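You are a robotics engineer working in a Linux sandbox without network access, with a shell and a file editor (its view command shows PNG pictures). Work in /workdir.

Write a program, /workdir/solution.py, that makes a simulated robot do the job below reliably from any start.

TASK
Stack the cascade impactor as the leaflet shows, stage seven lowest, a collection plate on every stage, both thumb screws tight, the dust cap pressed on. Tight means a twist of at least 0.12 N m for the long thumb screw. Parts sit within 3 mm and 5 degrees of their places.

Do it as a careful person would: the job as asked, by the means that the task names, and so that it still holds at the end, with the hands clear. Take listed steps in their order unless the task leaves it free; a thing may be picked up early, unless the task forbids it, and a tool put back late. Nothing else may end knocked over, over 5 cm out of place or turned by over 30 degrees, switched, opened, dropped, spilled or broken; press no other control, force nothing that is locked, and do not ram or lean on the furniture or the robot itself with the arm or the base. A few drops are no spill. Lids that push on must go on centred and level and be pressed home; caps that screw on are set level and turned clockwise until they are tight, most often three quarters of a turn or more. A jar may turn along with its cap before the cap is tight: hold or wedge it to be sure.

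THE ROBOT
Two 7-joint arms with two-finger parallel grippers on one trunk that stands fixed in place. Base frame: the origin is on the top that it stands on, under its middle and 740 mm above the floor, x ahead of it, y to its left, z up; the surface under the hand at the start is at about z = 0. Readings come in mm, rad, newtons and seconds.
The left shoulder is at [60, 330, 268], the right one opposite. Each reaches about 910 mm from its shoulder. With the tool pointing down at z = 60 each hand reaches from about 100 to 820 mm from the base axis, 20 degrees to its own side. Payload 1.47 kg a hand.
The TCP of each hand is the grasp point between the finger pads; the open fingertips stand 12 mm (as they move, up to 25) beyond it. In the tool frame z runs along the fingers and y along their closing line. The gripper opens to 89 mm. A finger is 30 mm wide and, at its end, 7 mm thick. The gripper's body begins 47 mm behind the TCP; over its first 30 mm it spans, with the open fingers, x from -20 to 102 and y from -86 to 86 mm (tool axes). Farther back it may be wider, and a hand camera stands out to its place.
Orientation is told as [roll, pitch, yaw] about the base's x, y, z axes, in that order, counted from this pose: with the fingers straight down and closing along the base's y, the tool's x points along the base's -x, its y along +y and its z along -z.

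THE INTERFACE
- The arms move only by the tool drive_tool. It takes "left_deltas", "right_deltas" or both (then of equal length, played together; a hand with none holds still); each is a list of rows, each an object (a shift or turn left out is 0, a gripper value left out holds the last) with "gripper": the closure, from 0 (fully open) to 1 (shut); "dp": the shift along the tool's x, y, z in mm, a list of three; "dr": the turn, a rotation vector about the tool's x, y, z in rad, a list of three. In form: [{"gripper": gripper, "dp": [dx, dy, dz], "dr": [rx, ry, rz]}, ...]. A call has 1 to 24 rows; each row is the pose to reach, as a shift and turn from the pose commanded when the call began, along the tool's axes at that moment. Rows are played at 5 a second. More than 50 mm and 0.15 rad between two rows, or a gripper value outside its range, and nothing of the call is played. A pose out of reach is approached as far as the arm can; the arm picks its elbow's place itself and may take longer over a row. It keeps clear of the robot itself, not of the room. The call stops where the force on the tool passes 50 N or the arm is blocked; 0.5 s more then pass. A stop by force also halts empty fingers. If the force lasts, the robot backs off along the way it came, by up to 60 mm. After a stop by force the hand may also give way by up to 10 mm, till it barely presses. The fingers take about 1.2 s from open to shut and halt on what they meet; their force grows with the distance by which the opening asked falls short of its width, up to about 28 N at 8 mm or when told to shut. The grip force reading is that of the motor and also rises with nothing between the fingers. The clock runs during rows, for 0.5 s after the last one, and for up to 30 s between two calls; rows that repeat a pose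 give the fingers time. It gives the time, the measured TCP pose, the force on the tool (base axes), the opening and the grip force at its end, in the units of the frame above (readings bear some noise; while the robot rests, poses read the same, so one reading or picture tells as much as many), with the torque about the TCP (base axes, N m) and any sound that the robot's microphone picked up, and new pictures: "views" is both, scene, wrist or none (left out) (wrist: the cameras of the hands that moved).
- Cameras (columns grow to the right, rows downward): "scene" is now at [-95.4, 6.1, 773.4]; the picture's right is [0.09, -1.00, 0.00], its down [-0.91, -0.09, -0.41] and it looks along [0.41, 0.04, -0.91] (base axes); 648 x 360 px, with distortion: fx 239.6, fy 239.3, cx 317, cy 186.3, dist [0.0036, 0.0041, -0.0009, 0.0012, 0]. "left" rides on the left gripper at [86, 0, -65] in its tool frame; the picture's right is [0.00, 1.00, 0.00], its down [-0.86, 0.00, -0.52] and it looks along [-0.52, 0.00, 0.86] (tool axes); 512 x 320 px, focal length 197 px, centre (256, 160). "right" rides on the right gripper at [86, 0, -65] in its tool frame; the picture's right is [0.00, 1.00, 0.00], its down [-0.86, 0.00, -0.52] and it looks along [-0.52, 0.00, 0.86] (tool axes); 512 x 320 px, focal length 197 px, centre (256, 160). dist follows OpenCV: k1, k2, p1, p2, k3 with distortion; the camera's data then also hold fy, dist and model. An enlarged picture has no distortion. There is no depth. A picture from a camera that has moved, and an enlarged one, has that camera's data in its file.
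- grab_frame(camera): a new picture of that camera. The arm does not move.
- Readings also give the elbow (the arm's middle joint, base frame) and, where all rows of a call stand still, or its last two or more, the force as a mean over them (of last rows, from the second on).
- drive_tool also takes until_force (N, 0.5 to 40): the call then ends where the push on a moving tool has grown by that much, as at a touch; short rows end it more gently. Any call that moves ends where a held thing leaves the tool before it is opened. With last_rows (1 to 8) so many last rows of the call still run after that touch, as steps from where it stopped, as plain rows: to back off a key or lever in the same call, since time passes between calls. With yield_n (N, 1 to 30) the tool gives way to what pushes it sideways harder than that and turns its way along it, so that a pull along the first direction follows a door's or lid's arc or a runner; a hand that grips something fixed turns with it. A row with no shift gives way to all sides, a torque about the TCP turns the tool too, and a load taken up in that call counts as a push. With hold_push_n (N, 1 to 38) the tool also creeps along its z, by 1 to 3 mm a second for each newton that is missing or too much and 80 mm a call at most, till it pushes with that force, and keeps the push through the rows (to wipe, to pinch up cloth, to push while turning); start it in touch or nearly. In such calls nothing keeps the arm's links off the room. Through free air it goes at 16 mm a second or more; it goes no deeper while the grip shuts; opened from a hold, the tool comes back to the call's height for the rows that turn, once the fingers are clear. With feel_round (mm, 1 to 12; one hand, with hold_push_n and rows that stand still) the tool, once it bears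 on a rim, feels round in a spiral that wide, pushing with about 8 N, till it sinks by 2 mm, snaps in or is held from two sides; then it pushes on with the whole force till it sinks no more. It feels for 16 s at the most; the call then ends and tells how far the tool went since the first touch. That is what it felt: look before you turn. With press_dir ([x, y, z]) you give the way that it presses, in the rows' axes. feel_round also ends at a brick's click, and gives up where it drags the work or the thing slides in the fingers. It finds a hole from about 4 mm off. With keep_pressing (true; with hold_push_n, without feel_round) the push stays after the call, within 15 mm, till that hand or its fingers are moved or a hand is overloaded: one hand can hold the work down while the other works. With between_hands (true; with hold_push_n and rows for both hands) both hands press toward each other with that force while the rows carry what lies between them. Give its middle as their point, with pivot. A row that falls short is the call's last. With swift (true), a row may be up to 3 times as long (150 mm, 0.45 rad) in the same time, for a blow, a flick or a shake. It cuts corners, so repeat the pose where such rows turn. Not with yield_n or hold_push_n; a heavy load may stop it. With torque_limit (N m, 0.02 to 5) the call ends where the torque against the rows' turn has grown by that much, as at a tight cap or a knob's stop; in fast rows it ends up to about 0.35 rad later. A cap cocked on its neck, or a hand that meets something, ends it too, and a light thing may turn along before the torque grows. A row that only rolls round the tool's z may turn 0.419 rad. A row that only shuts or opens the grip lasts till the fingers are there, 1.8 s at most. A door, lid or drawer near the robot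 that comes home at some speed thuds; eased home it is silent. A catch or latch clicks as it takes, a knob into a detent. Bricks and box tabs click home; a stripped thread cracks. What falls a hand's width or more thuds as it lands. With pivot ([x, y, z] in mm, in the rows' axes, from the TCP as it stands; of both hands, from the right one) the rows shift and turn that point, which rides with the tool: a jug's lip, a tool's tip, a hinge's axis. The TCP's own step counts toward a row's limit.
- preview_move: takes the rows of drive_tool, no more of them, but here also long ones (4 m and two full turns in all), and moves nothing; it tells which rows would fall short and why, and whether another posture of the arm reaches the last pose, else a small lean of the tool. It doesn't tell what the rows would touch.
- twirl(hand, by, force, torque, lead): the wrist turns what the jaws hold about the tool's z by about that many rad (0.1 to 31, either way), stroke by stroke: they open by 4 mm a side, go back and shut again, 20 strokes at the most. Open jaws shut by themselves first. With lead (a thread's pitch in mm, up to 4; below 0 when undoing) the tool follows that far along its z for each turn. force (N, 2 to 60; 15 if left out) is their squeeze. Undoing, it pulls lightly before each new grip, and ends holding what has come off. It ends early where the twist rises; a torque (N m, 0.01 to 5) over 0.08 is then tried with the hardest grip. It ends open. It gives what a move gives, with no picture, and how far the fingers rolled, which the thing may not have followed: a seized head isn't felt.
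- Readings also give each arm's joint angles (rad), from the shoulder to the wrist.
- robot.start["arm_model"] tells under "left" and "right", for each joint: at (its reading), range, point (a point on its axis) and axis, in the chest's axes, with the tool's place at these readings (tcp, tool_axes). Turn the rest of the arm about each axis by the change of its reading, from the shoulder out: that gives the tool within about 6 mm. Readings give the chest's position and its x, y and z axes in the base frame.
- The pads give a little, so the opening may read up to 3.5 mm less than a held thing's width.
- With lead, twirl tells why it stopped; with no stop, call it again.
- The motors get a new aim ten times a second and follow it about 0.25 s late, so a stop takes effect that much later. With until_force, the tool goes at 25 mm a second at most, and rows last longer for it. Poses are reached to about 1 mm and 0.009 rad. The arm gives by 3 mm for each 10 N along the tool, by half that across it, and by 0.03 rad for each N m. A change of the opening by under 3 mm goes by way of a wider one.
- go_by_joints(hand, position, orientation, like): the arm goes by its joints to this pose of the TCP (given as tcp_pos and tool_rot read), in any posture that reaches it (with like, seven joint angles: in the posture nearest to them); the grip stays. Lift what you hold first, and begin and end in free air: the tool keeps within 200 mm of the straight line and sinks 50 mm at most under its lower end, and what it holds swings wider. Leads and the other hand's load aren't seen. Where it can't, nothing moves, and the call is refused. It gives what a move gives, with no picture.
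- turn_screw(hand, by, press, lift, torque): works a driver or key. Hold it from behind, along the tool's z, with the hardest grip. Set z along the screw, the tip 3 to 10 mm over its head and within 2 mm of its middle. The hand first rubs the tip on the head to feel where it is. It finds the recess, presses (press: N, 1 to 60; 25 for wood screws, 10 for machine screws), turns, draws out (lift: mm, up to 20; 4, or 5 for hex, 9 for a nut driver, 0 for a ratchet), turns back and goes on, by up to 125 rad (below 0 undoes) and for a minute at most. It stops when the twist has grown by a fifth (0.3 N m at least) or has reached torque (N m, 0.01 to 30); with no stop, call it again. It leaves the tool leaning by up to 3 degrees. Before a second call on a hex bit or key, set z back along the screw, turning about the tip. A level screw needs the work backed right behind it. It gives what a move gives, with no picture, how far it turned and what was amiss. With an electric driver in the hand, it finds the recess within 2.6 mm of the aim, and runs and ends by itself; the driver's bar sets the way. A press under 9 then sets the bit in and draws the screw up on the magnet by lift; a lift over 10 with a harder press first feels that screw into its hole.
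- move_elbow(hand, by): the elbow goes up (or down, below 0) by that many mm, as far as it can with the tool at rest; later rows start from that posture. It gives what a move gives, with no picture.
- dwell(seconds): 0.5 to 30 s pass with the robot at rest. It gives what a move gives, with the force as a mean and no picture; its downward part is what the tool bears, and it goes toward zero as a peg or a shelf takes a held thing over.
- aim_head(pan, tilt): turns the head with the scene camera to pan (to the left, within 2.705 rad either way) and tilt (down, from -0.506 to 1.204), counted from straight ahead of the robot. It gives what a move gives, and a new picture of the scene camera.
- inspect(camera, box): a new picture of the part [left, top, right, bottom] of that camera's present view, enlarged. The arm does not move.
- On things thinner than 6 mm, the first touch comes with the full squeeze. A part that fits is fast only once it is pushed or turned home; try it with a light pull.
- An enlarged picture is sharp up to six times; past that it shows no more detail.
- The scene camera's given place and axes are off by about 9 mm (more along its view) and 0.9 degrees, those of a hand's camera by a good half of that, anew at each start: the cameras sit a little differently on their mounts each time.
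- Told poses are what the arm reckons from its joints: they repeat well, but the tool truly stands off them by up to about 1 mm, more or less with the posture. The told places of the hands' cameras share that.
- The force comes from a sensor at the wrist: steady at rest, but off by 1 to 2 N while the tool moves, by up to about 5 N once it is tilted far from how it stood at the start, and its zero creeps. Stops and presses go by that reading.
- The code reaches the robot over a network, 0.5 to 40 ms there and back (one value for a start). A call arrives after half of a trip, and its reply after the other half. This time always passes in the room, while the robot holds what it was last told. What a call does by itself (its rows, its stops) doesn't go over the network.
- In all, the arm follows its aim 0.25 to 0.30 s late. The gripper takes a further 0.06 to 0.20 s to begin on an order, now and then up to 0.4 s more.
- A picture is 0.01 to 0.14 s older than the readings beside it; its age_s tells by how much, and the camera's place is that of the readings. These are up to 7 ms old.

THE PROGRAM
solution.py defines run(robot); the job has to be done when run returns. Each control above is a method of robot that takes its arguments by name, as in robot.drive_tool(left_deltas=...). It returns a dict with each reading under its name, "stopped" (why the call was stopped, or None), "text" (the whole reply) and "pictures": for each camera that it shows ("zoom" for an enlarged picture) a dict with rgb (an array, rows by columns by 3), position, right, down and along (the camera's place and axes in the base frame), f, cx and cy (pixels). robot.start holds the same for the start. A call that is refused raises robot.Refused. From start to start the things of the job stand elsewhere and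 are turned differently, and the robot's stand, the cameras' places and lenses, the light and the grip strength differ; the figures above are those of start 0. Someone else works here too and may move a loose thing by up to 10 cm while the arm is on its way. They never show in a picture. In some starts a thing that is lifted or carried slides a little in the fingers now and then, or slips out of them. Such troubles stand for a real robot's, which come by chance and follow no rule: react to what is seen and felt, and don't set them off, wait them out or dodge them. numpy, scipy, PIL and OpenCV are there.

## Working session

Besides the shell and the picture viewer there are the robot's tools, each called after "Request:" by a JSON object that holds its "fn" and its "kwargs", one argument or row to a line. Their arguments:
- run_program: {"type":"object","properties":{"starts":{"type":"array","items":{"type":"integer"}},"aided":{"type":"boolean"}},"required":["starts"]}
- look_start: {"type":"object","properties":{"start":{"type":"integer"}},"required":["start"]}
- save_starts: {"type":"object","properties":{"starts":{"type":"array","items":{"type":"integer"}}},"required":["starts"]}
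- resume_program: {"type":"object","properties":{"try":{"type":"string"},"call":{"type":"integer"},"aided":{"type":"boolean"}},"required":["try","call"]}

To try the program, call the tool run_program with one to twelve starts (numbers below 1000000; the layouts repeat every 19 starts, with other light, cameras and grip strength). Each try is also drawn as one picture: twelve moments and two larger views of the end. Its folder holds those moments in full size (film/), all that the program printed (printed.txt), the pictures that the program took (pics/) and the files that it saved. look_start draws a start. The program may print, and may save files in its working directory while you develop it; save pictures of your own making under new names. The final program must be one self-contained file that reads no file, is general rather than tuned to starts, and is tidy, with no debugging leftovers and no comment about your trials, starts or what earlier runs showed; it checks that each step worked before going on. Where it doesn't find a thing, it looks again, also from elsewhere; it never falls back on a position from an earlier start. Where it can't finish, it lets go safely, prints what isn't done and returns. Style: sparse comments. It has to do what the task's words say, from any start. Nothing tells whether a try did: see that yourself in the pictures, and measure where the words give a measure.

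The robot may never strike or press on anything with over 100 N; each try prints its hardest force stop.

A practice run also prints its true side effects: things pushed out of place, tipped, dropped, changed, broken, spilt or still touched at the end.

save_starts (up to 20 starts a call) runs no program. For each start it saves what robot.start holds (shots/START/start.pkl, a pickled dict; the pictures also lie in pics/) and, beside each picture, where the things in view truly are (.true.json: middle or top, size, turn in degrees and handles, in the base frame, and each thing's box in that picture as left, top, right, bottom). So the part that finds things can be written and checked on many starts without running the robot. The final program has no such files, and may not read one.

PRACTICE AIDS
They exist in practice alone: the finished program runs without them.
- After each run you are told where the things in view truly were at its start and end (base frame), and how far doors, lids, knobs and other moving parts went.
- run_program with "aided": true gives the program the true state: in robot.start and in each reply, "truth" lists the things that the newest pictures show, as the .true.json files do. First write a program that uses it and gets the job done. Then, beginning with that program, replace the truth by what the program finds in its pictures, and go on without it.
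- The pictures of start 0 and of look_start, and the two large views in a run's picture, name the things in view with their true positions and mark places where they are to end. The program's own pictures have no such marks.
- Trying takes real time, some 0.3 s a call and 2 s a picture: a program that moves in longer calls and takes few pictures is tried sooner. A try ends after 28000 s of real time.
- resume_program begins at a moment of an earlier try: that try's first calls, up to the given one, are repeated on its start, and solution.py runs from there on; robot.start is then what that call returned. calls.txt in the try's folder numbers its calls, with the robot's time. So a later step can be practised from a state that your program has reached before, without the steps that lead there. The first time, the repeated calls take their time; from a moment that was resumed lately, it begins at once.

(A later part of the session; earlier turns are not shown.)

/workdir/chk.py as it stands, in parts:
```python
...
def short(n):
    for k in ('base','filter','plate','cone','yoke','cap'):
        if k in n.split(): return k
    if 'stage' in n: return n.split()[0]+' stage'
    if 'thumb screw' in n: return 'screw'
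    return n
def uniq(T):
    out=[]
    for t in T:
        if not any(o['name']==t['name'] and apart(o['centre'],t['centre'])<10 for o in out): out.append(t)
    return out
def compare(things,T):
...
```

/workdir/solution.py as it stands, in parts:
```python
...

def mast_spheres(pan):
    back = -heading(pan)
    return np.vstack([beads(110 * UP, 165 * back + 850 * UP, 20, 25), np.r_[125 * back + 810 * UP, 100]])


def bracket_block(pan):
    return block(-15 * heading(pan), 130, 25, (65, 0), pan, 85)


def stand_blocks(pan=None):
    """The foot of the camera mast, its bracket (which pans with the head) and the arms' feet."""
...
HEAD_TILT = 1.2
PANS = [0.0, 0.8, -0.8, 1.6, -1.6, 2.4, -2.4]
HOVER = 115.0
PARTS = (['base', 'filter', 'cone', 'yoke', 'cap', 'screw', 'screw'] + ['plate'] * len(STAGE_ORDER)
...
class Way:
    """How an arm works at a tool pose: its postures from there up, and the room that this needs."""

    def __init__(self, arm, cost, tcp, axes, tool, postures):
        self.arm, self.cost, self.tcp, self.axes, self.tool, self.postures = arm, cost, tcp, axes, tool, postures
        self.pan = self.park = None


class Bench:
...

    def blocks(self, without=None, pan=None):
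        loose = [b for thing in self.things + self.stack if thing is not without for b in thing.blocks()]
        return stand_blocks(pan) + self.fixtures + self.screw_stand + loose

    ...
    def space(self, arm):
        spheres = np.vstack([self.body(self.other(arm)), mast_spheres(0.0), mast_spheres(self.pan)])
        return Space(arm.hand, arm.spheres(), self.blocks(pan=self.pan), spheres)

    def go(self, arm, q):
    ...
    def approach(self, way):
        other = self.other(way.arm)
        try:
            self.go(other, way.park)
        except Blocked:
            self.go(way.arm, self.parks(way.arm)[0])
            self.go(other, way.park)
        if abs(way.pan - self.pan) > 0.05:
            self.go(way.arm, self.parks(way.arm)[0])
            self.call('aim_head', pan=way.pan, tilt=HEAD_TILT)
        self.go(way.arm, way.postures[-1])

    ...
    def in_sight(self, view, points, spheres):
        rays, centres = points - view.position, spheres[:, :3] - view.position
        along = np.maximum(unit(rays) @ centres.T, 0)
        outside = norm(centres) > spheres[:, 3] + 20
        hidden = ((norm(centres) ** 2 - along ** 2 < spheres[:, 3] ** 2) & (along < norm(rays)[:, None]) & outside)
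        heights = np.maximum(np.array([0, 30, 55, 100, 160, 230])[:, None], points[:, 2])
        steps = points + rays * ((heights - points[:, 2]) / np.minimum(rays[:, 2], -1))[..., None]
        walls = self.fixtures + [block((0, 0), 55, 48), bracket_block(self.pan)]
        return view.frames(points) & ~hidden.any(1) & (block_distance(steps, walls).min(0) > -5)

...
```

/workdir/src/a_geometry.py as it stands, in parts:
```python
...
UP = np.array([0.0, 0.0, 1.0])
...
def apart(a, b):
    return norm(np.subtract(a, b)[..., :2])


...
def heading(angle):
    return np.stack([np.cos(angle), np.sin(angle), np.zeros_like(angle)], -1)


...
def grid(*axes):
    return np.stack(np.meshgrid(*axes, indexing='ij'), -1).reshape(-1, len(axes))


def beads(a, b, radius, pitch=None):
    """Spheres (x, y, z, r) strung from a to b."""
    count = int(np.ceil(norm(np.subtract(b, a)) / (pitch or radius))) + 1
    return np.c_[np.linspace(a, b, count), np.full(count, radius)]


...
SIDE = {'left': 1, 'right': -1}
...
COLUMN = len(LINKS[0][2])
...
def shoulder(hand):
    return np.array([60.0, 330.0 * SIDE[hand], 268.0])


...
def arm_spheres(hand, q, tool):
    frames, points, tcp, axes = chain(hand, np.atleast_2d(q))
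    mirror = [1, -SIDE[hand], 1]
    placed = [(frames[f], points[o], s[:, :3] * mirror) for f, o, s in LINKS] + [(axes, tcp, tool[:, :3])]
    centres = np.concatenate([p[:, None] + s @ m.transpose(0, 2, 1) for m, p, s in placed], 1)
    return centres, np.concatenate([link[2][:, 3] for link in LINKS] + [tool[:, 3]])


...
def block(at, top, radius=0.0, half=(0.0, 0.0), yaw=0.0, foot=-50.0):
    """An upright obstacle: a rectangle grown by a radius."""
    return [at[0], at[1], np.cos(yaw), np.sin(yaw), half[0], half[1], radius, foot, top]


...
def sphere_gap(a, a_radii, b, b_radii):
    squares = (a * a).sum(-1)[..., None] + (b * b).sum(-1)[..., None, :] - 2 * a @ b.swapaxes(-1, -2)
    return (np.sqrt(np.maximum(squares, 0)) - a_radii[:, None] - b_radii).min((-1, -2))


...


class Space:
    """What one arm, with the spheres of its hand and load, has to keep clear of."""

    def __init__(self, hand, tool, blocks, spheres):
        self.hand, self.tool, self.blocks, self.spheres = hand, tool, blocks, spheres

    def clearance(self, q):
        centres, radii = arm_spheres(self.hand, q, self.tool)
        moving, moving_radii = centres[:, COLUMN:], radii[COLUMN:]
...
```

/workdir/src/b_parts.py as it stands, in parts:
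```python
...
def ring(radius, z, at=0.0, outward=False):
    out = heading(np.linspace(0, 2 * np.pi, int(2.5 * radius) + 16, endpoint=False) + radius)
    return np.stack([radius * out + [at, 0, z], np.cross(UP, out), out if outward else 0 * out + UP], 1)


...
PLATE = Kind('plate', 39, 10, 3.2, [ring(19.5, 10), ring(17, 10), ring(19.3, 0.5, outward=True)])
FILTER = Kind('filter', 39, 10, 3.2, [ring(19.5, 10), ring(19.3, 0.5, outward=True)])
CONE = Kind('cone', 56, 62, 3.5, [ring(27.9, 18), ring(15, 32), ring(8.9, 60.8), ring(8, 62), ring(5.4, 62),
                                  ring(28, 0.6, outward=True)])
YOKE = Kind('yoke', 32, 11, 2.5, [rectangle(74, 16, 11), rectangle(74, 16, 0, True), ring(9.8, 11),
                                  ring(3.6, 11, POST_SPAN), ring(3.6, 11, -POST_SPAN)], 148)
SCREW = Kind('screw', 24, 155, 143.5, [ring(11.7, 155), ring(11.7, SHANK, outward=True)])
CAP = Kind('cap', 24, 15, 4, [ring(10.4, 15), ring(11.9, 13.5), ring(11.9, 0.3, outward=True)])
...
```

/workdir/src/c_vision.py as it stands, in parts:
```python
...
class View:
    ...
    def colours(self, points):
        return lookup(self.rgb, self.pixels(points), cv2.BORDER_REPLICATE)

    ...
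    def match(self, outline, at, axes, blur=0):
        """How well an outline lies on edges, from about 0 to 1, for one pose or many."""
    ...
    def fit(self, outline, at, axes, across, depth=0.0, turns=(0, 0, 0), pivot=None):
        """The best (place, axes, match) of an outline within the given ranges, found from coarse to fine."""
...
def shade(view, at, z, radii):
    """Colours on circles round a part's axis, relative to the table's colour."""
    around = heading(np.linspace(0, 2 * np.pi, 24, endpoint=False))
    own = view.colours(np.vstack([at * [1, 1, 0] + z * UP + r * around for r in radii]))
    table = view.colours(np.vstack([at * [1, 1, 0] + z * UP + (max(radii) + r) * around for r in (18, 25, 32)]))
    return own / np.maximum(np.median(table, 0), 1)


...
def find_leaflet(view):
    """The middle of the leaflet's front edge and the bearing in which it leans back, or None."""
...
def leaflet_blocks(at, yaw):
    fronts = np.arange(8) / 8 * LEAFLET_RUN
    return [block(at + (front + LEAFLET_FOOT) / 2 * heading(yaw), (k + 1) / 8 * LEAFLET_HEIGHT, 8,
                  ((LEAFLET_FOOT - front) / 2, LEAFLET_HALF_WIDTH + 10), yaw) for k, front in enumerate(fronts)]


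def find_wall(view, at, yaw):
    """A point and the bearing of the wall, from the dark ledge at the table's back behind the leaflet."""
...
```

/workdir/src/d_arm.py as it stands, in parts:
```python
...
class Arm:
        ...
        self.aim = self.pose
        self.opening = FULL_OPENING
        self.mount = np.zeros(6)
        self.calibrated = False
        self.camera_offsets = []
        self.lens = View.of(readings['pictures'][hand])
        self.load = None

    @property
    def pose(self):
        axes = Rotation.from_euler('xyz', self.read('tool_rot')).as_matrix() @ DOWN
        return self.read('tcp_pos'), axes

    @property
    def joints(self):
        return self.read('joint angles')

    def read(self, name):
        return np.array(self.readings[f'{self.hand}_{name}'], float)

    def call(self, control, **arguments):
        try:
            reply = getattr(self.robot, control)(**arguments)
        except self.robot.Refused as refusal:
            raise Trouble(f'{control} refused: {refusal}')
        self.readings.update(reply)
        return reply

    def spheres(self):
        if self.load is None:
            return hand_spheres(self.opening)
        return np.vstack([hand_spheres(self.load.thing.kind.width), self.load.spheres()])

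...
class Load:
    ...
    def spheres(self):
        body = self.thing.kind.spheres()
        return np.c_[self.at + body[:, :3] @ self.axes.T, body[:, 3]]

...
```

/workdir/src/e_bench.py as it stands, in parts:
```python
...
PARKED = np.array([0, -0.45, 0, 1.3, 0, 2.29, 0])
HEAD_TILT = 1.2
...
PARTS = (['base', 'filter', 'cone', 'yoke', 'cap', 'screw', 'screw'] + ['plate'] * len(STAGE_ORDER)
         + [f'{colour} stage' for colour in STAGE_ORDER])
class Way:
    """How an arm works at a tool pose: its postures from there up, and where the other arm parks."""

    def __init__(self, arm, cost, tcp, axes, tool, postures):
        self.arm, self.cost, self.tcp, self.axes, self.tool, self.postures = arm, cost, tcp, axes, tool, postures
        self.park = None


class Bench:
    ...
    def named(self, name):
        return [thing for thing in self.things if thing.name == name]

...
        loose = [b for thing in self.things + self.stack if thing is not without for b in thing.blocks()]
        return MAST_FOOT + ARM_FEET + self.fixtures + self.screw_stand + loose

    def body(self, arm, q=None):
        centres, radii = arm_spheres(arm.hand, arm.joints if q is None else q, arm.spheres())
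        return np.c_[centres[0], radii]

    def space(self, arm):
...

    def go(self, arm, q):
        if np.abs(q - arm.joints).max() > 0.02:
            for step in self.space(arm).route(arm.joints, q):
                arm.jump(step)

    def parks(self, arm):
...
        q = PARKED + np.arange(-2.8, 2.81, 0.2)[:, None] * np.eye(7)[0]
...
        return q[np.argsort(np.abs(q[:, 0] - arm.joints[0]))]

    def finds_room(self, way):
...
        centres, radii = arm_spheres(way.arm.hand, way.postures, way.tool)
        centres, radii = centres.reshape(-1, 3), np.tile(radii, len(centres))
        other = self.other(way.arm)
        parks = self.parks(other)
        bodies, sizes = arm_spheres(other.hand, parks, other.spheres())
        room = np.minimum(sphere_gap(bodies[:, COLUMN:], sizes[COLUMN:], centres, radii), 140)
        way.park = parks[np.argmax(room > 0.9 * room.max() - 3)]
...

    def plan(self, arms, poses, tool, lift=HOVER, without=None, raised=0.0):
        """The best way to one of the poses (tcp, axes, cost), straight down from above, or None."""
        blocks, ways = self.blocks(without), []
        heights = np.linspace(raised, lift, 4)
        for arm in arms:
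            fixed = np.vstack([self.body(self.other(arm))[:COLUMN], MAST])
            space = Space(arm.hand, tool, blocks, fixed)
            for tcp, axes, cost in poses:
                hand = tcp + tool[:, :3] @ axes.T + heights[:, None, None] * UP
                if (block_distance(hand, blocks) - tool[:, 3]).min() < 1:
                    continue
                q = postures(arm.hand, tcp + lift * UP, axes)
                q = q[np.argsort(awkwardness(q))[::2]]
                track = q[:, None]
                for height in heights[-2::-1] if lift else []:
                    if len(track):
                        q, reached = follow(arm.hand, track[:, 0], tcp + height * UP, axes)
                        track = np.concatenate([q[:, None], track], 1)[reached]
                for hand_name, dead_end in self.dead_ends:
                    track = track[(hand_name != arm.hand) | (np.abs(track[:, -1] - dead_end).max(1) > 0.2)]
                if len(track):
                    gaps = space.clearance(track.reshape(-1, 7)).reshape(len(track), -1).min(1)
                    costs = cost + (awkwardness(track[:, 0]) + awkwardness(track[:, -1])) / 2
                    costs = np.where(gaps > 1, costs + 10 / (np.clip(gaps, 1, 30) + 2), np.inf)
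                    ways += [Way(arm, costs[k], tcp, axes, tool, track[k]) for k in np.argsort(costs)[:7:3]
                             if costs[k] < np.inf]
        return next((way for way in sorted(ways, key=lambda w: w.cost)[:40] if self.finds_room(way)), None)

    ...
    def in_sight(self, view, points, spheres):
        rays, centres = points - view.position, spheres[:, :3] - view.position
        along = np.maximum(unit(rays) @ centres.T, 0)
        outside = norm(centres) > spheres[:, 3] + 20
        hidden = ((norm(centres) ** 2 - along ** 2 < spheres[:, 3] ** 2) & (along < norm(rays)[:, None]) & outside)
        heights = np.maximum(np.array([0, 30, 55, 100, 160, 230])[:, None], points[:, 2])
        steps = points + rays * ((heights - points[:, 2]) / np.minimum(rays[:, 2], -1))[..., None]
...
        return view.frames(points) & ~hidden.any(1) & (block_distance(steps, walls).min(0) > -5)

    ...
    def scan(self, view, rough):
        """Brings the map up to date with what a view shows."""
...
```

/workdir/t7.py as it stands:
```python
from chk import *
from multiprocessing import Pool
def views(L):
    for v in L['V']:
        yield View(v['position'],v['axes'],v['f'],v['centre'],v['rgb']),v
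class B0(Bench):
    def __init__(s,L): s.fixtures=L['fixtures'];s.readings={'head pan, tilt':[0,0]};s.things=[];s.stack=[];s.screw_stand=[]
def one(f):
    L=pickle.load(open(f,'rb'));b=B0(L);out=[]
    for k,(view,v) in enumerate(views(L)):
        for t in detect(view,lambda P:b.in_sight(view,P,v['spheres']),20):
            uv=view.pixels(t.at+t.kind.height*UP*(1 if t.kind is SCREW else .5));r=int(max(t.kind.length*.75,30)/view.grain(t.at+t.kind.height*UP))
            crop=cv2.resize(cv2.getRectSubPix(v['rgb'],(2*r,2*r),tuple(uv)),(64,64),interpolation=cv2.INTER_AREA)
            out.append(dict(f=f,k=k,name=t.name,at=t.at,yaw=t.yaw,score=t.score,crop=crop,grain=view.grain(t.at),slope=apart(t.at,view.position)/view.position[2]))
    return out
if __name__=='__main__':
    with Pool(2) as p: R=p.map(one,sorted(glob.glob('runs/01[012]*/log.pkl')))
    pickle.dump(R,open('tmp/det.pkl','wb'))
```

View /workdir/tmp/m2.png

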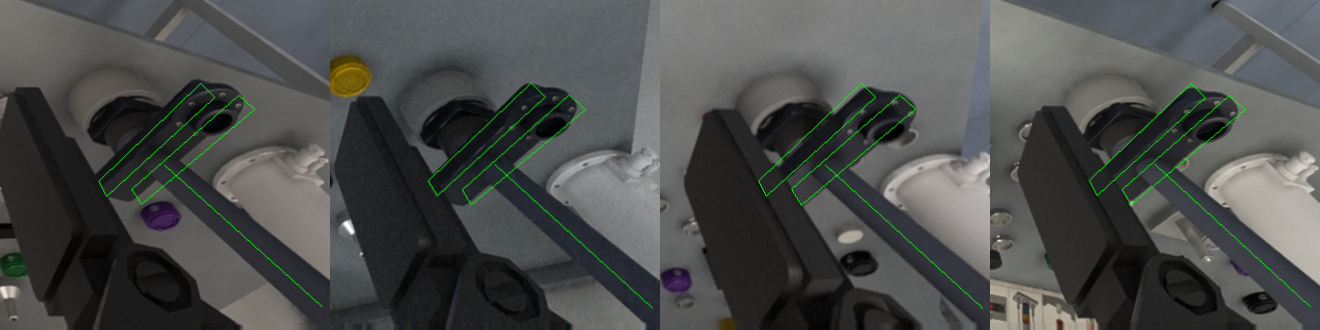

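```bash
cd /workdir && python3 - <<'E'
s=open('src/a_geometry.py').read()
a=s.index("def mast_spheres(pan):");b=s.index("class Space:")
s=s[:a]+'''MAST = np.vstack([beads((0, 0, 110), (-165, 0, 850), 20, 25), (-125, 0, 810, 100)])
MAST_FOOT = [block((0, 0), 58, 49), block((0, 0), 100, 42), block((-15, 0), 115, 5, (80, 22), 0, 85)]
ARM_FEET = [b for hand in SIDE for b in (block(shoulder(hand), 14, 64),
                                         block(shoulder(hand) - [60, 0, 0], 50, 10, (30, 18)))]


'''+s[b:]
open('src/a_geometry.py','w').write(s)

s=open('src/e_bench.py').read()
s=s.replace("PANS = [0.0, 0.8, -0.8, 1.6, -1.6, 2.4, -2.4]\n","")
s=s.replace("self.pan = self.park = None","self.park = None")
s=s.replace("its postures from there up, and the room that this needs.","its postures from there up, and where the other arm parks.")
s=s.replace('''    @property
    def pan(self):
        return float(self.readings['head pan, tilt'][0])

''','')
s=s.replace("def blocks(self, without=None, pan=None):","def blocks(self, without=None):")
s=s.replace("return stand_blocks(pan) + self.fixtures","return MAST_FOOT + ARM_FEET + self.fixtures")
s=s.replace('''        spheres = np.vstack([self.body(self.other(arm)), mast_spheres(0.0), mast_spheres(self.pan)])
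        return Space(arm.hand, arm.spheres(), self.blocks(pan=self.pan), spheres)
''','''        return Space(arm.hand, arm.spheres(), self.blocks(), np.vstack([self.body(self.other(arm)), MAST]))
''')
a=s.index("    def parks(self, arm):");b=s.index("    def plan(")
s=s[:a]+'''    def parks(self, arm):
        """Folded postures that are clear of the room, the nearest first."""
        q = PARKED + np.arange(-2.8, 2.81, 0.2)[:, None] * np.eye(7)[0]
        q = q[Space(arm.hand, arm.spheres(), self.blocks(), MAST).clearance(q) > 25]
        return q[np.argsort(np.abs(q[:, 0] - arm.joints[0]))]

    def finds_room(self, way):
        """Chooses the other arm's posture for a way."""
        centres, radii = arm_spheres(way.arm.hand, way.postures, way.tool)
        centres, radii = centres.reshape(-1, 3), np.tile(radii, len(centres))
        other = self.other(way.arm)
        parks = self.parks(other)
        bodies, sizes = arm_spheres(other.hand, parks, other.spheres())
        room = np.minimum(sphere_gap(bodies[:, COLUMN:], sizes[COLUMN:], centres, radii), 140)
        way.park = parks[np.argmax(room > 0.9 * room.max() - 3)]
        return room.max() > 10

'''+s[b:]
s=s.replace('''        if abs(way.pan - self.pan) > 0.05:
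            self.go(way.arm, self.parks(way.arm)[0])
            self.call('aim_head', pan=way.pan, tilt=HEAD_TILT)
''','')
s=s.replace("mast_spheres(0.0)","MAST").replace("mast_spheres(self.pan)","MAST")
s=s.replace("walls = self.fixtures + [block((0, 0), 55, 48), bracket_block(self.pan)]","walls = self.fixtures + MAST_FOOT")
open('src/e_bench.py','w').write(s)
E
grep -n "pan" src/*.py; cat > t11.py <<'E'
from t7 import *
def one(f):
    L=pickle.load(open(f,'rb'));b=B0(L)
    if not L['V']: return None
    b.cells=grid([0.],[0.],[0.]);b.unseen=np.ones(1);n=None
    for k,(view,v) in enumerate(views(L)):
        if k==0:
            small=View(view.position,view.axes,view.f/3,(view.centre+.5)/3-.5,cv2.resize(view.rgb,None,fx=1/3,fy=1/3,interpolation=cv2.INTER_AREA))
            lf=find_leaflet(small);wall,facing=find_wall(small,*lf)
            b.fixtures = leaflet_blocks(*lf) + [block(wall + 500 * heading(facing), 2000, 0, (500, 2000), facing)]
        b.robot_spheres=lambda:v['spheres'];b.scan(view,k==0)
        if n is None and all(len(b.named(x))>=PARTS.count(x) for x in PARTS): n=k+1
        if k>=5 and n: break
    things=[(t.kind.name,t.at,t.yaw,t.colour,t.score) for t in b.things]
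    lay=int(f.split('start')[1].split('/')[0])%19
    print(lay,n,[(x,len(b.named(x))) for x in set(PARTS) if len(b.named(x))!=PARTS.count(x)],compare(things,L['T'])[1],[(t.name,*t.at[:2].round().astype(int).tolist()) for t in b.things if t.kind in(SCREW,CAP,YOKE,CONE)],flush=True)
    return lay,things,b.fixtures,b.screw_stand
with Pool(2) as p: R=p.map(one,sorted(glob.glob('runs/01[012]*/log.pkl')),1)
pickle.dump({r[0]:r[1:] for r in R if r},open('tmp/maps.pkl','wb'))
E
time python3 t11.py
```

```text
src/e_bench.py:170:        for pan in (0.0, 0.5, -0.5):
src/e_bench.py:171:            view = View.of(self.call('aim_head', pan=pan, tilt=HEAD_TILT)['pictures']['scene'])
1 1 [('cap', 2), ('plate', 8), ('filter', 0)] 9.0 [('cap', 241, -159), ('screw', -124, -75), ('screw', -60, -99), ('cone', 327, -21), ('yoke', 284, 61), ('cap', 244, -139)]
0 2 [('plate', 8)] 13.3 [('screw', -68, -117), ('cap', 284, -118), ('screw', -26, -164), ('cone', 368, 324), ('yoke', 304, 421)]
2 2 [] 11.0 [('screw', 91, 151), ('screw', 22, 158), ('yoke', 331, 182), ('cone', 509, 540), ('cap', 263, 389)]
3 2 [('cap', 2), ('plate', 8)] 17.0 [('cap', 417, -333), ('screw', 242, -302), ('screw', 179, -272), ('yoke', 387, 385), ('cone', 380, 113), ('cap', 398, -328)]
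4 1 [] 12.1 [('screw', 38, -216), ('screw', -27, -196), ('cone', 368, -13), ('yoke', 346, 114), ('cap', 270, 3)]
6 5 [('cap', 2), ('plate', 10), ('screw', 4)] 20.4 [('cone', 294, 17), ('cap', 734, -615), ('screw', 611, -645), ('screw', 575, -704), ('screw', 558, -666), ('yoke', 491, -210), ('cap', 716, -577), ('screw', 591, -606)]
5 None [('cap', 2), ('plate', 8), ('filter', 0), ('screw', 1)] 14.3 [('screw', 77, -454), ('cap', 307, -267), ('cone', 494, 119), ('yoke', 312, 44), ('cap', 296, -284)]
7 2 [('cap', 2)] 14.6 [('cap', 64, -74), ('screw', 141, 43), ('screw', 172, 1), ('yoke', 391, 180), ('cap', 47, -58), ('cone', 705, 228)]
8 3 [] 13.3 [('screw', 155, -135), ('screw', 223, -134), ('cone', 372, 548), ('yoke', 355, 389), ('cap', 320, 265)]
9 2 [] 11.9 [('screw', 141, -213), ('screw', 74, -221), ('cap', 400, 73), ('cone', 314, 379), ('yoke', 318, 132)]
10 3 [] 8.2 [('screw', 88, -140), ('yoke', 423, 191), ('cap', 112, 9), ('screw', 46, -91), ('cone', 605, 382)]
11 2 [('cap', 2), ('screw', 4)] 13.0 [('cap', 170, 175), ('screw', 92, -106), ('screw', 73, -41), ('cone', 544, 169), ('yoke', 408, 195), ('cap', 184, 163), ('screw', 81, -59), ('screw', 101, -126)]
14 None [('plate', 8), ('filter', 0)] 8.9 [('screw', 612, -629), ('screw', 661, -580), ('yoke', 355, -203), ('cone', 388, -93), ('cap', 212, -499)]
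12 11 [('cap', 2), ('plate', 8), ('filter', 2)] 7.0 [('screw', 122, -123), ('screw', 69, -83), ('cap', 307, -57), ('cone', 580, 419), ('yoke', 554, 236), ('cap', 324, -48)]
16 None [('cap', 2), ('plate', 8), ('filter', 0)] 10.7 [('screw', 30, -164), ('cap', 85, -92), ('screw', -15, -113), ('cap', 63, -94), ('yoke', 320, 468), ('cone', 658, 218)]
15 None [('cap', 2), ('plate', 8), ('filter', 0)] 14.8 [('screw', 258, -332), ('cap', 313, -253), ('cone', 386, 208), ('yoke', 382, 37), ('cap', 321, -268), ('screw', 192, -346)]
17 5 [] 16.7 [('screw', 218, -107), ('screw', 153, -129), ('cone', 347, 484), ('yoke', 341, 372), ('cap', 119, 44)]
18 2 [('cap', 2)] 5.7 [('cap', 509, -628), ('screw', 675, -466), ('screw', 649, -527), ('cone', 223, 68), ('yoke', 429, -229), ('cap', 512, -654)]
real	2m32.862s
user	4m51.820s
sys	0m4.695s
```

```bash
cd /workdir && cat > t12.py <<'E'
from t7 import *
R=pickle.load(open('tmp/det.pkl','rb'))
F=[];P=[];ims=[]
for D in R:
    if not D: continue
    L=pickle.load(open(D[0]['f'],'rb'));T=uniq(L['T']);V=[v for v,_ in views(L)]
    for d in D:
        if d['name'] not in('plate','filter'): continue
        tr=[short(t['name']) for t in T if apart(t['centre'][:2],d['at'][:2])<25]
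        if not tr: continue
        v=V[d['k']];at,ax,s=v.fit(FILTER.outline,d['at'],np.eye(3),3,5);dish,_,ds=v.fit(PLATE.outline,at,ax,3,5)
        face=shade(v,at,at[2]+10,(5,10,14,16)).mean(1)
        x=[s,ds,s-ds,v.match(ring(17,10),dish,ax),face.std()/face.mean(),face.mean(),np.median(v.colours(at[None]+10*UP))]
        (F if tr[0]=='filter' else P).append(x)
        if tr[0]!=d['name']: print(tr[0],np.array(x),round(d['grain'],1));ims.append(d['crop'][...,::-1])
F=np.array(F);P=np.array(P)
print(np.percentile(F,[0,10,50,90,100],axis=0));print(np.percentile(P,[0,1,5,50,99,100],axis=0))
print(P[(P[:,4]<.06)&(P[:,5]>1.2)])
E
python3 t12.py
```

```text
filter [  0.66   0.49   0.16   0.24   0.01   1.9  161.  ] 1.6
filter [  0.66   0.46   0.2    0.17   0.03   1.73 173.35] 1.5
filter [  0.58   0.43   0.15   0.19   0.03   1.75 165.59] 1.5
filter [  0.63   0.53   0.1    0.4    0.01   1.74 181.16] 1.7
filter [  0.65   0.47   0.18   0.2    0.01   1.71 159.09] 1.4
filter [  0.59   0.48   0.11   0.28   0.01   1.71 246.22] 1.9
filter [  0.62   0.43   0.19   0.13   0.01   1.67 253.7 ] 1.4
filter [  0.64   0.45   0.19   0.15   0.01   1.77 184.63] 1.2
filter [  0.64   0.5    0.13   0.25   0.02   1.76 173.69] 1.7
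filter [  0.59   0.42   0.17   0.15   0.01   1.78 182.44] 1.4
filter [  0.61   0.41   0.2    0.03   0.01   1.78 171.  ] 1.2
filter [  0.63   0.48   0.15   0.24   0.01   1.76 178.06] 1.5
filter [  0.58   0.42   0.16   0.09   0.01   1.65 224.82] 1.2
filter [  0.54   0.39   0.15   0.     0.     1.52 255.  ] 0.7
filter [  0.65   0.51   0.14   0.27   0.01   1.75 222.83] 1.9
plate [  0.86   0.49   0.37   0.     0.01   1.59 223.73] 0.8
filter [  0.63   0.42   0.21   0.09   0.01   1.63 215.  ] 1.2
filter [  0.66   0.56   0.1    0.41   0.01   1.66 198.  ] 2.0
filter [  0.66   0.53   0.13   0.33   0.     1.67 184.  ] 1.6
filter [  0.61   0.38   0.23   0.01   0.01   1.47 249.01] 0.9
filter [  0.61   0.42   0.19   0.07   0.05   1.85 124.03] 1.2
filter [  0.63   0.48   0.15   0.21   0.04   2.19 124.58] 1.7
base [ 0.32  0.32  0.    0.34  0.1   0.83 94.91] 1.6
filter [  0.66   0.49   0.17   0.16   0.07   1.96 155.57] 1.4
filter [  0.61   0.42   0.19   0.09   0.07   1.94 138.23] 1.2
filter [  0.64   0.48   0.16   0.22   0.01   1.67 203.83] 1.6
filter [  0.67   0.51   0.16   0.25   0.02   1.71 196.18] 1.4
filter [  0.64   0.45   0.19   0.15   0.01   1.64 210.  ] 1.1
filter [  0.69   0.49   0.2    0.16   0.01   1.72 195.66] 1.4
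filter [  0.65   0.42   0.24   0.01   0.01   1.67 178.75] 0.8
[[  0.54   0.37   0.1    0.     0.     1.47 124.03]
 [  0.59   0.4    0.15   0.     0.01   1.6  159.42]
 [  0.64   0.42   0.2    0.07   0.01   1.71 190.73]
 [  0.69   0.5    0.26   0.25   0.03   1.81 232.6 ]
 [  0.79   0.56   0.29   0.41   0.07   2.19 255.  ]]
[[  0.32   0.3   -0.05   0.     0.01   0.73  75.37]
 [  0.36   0.31  -0.02   0.1    0.08   0.83  87.33]
 [  0.42   0.33   0.02   0.17   0.11   0.93 104.74]
 [  0.51   0.43   0.09   0.3    0.17   1.22 159.02]
 [  0.82   0.64   0.24   0.51   0.36   2.12 255.  ]
 [  0.87   0.71   0.37   0.6    0.5    2.32 255.  ]]
[[  0.37   0.32   0.05   0.23   0.01   1.49 255.  ]
 [  0.86   0.49   0.37   0.     0.01   1.59 223.73]]
```

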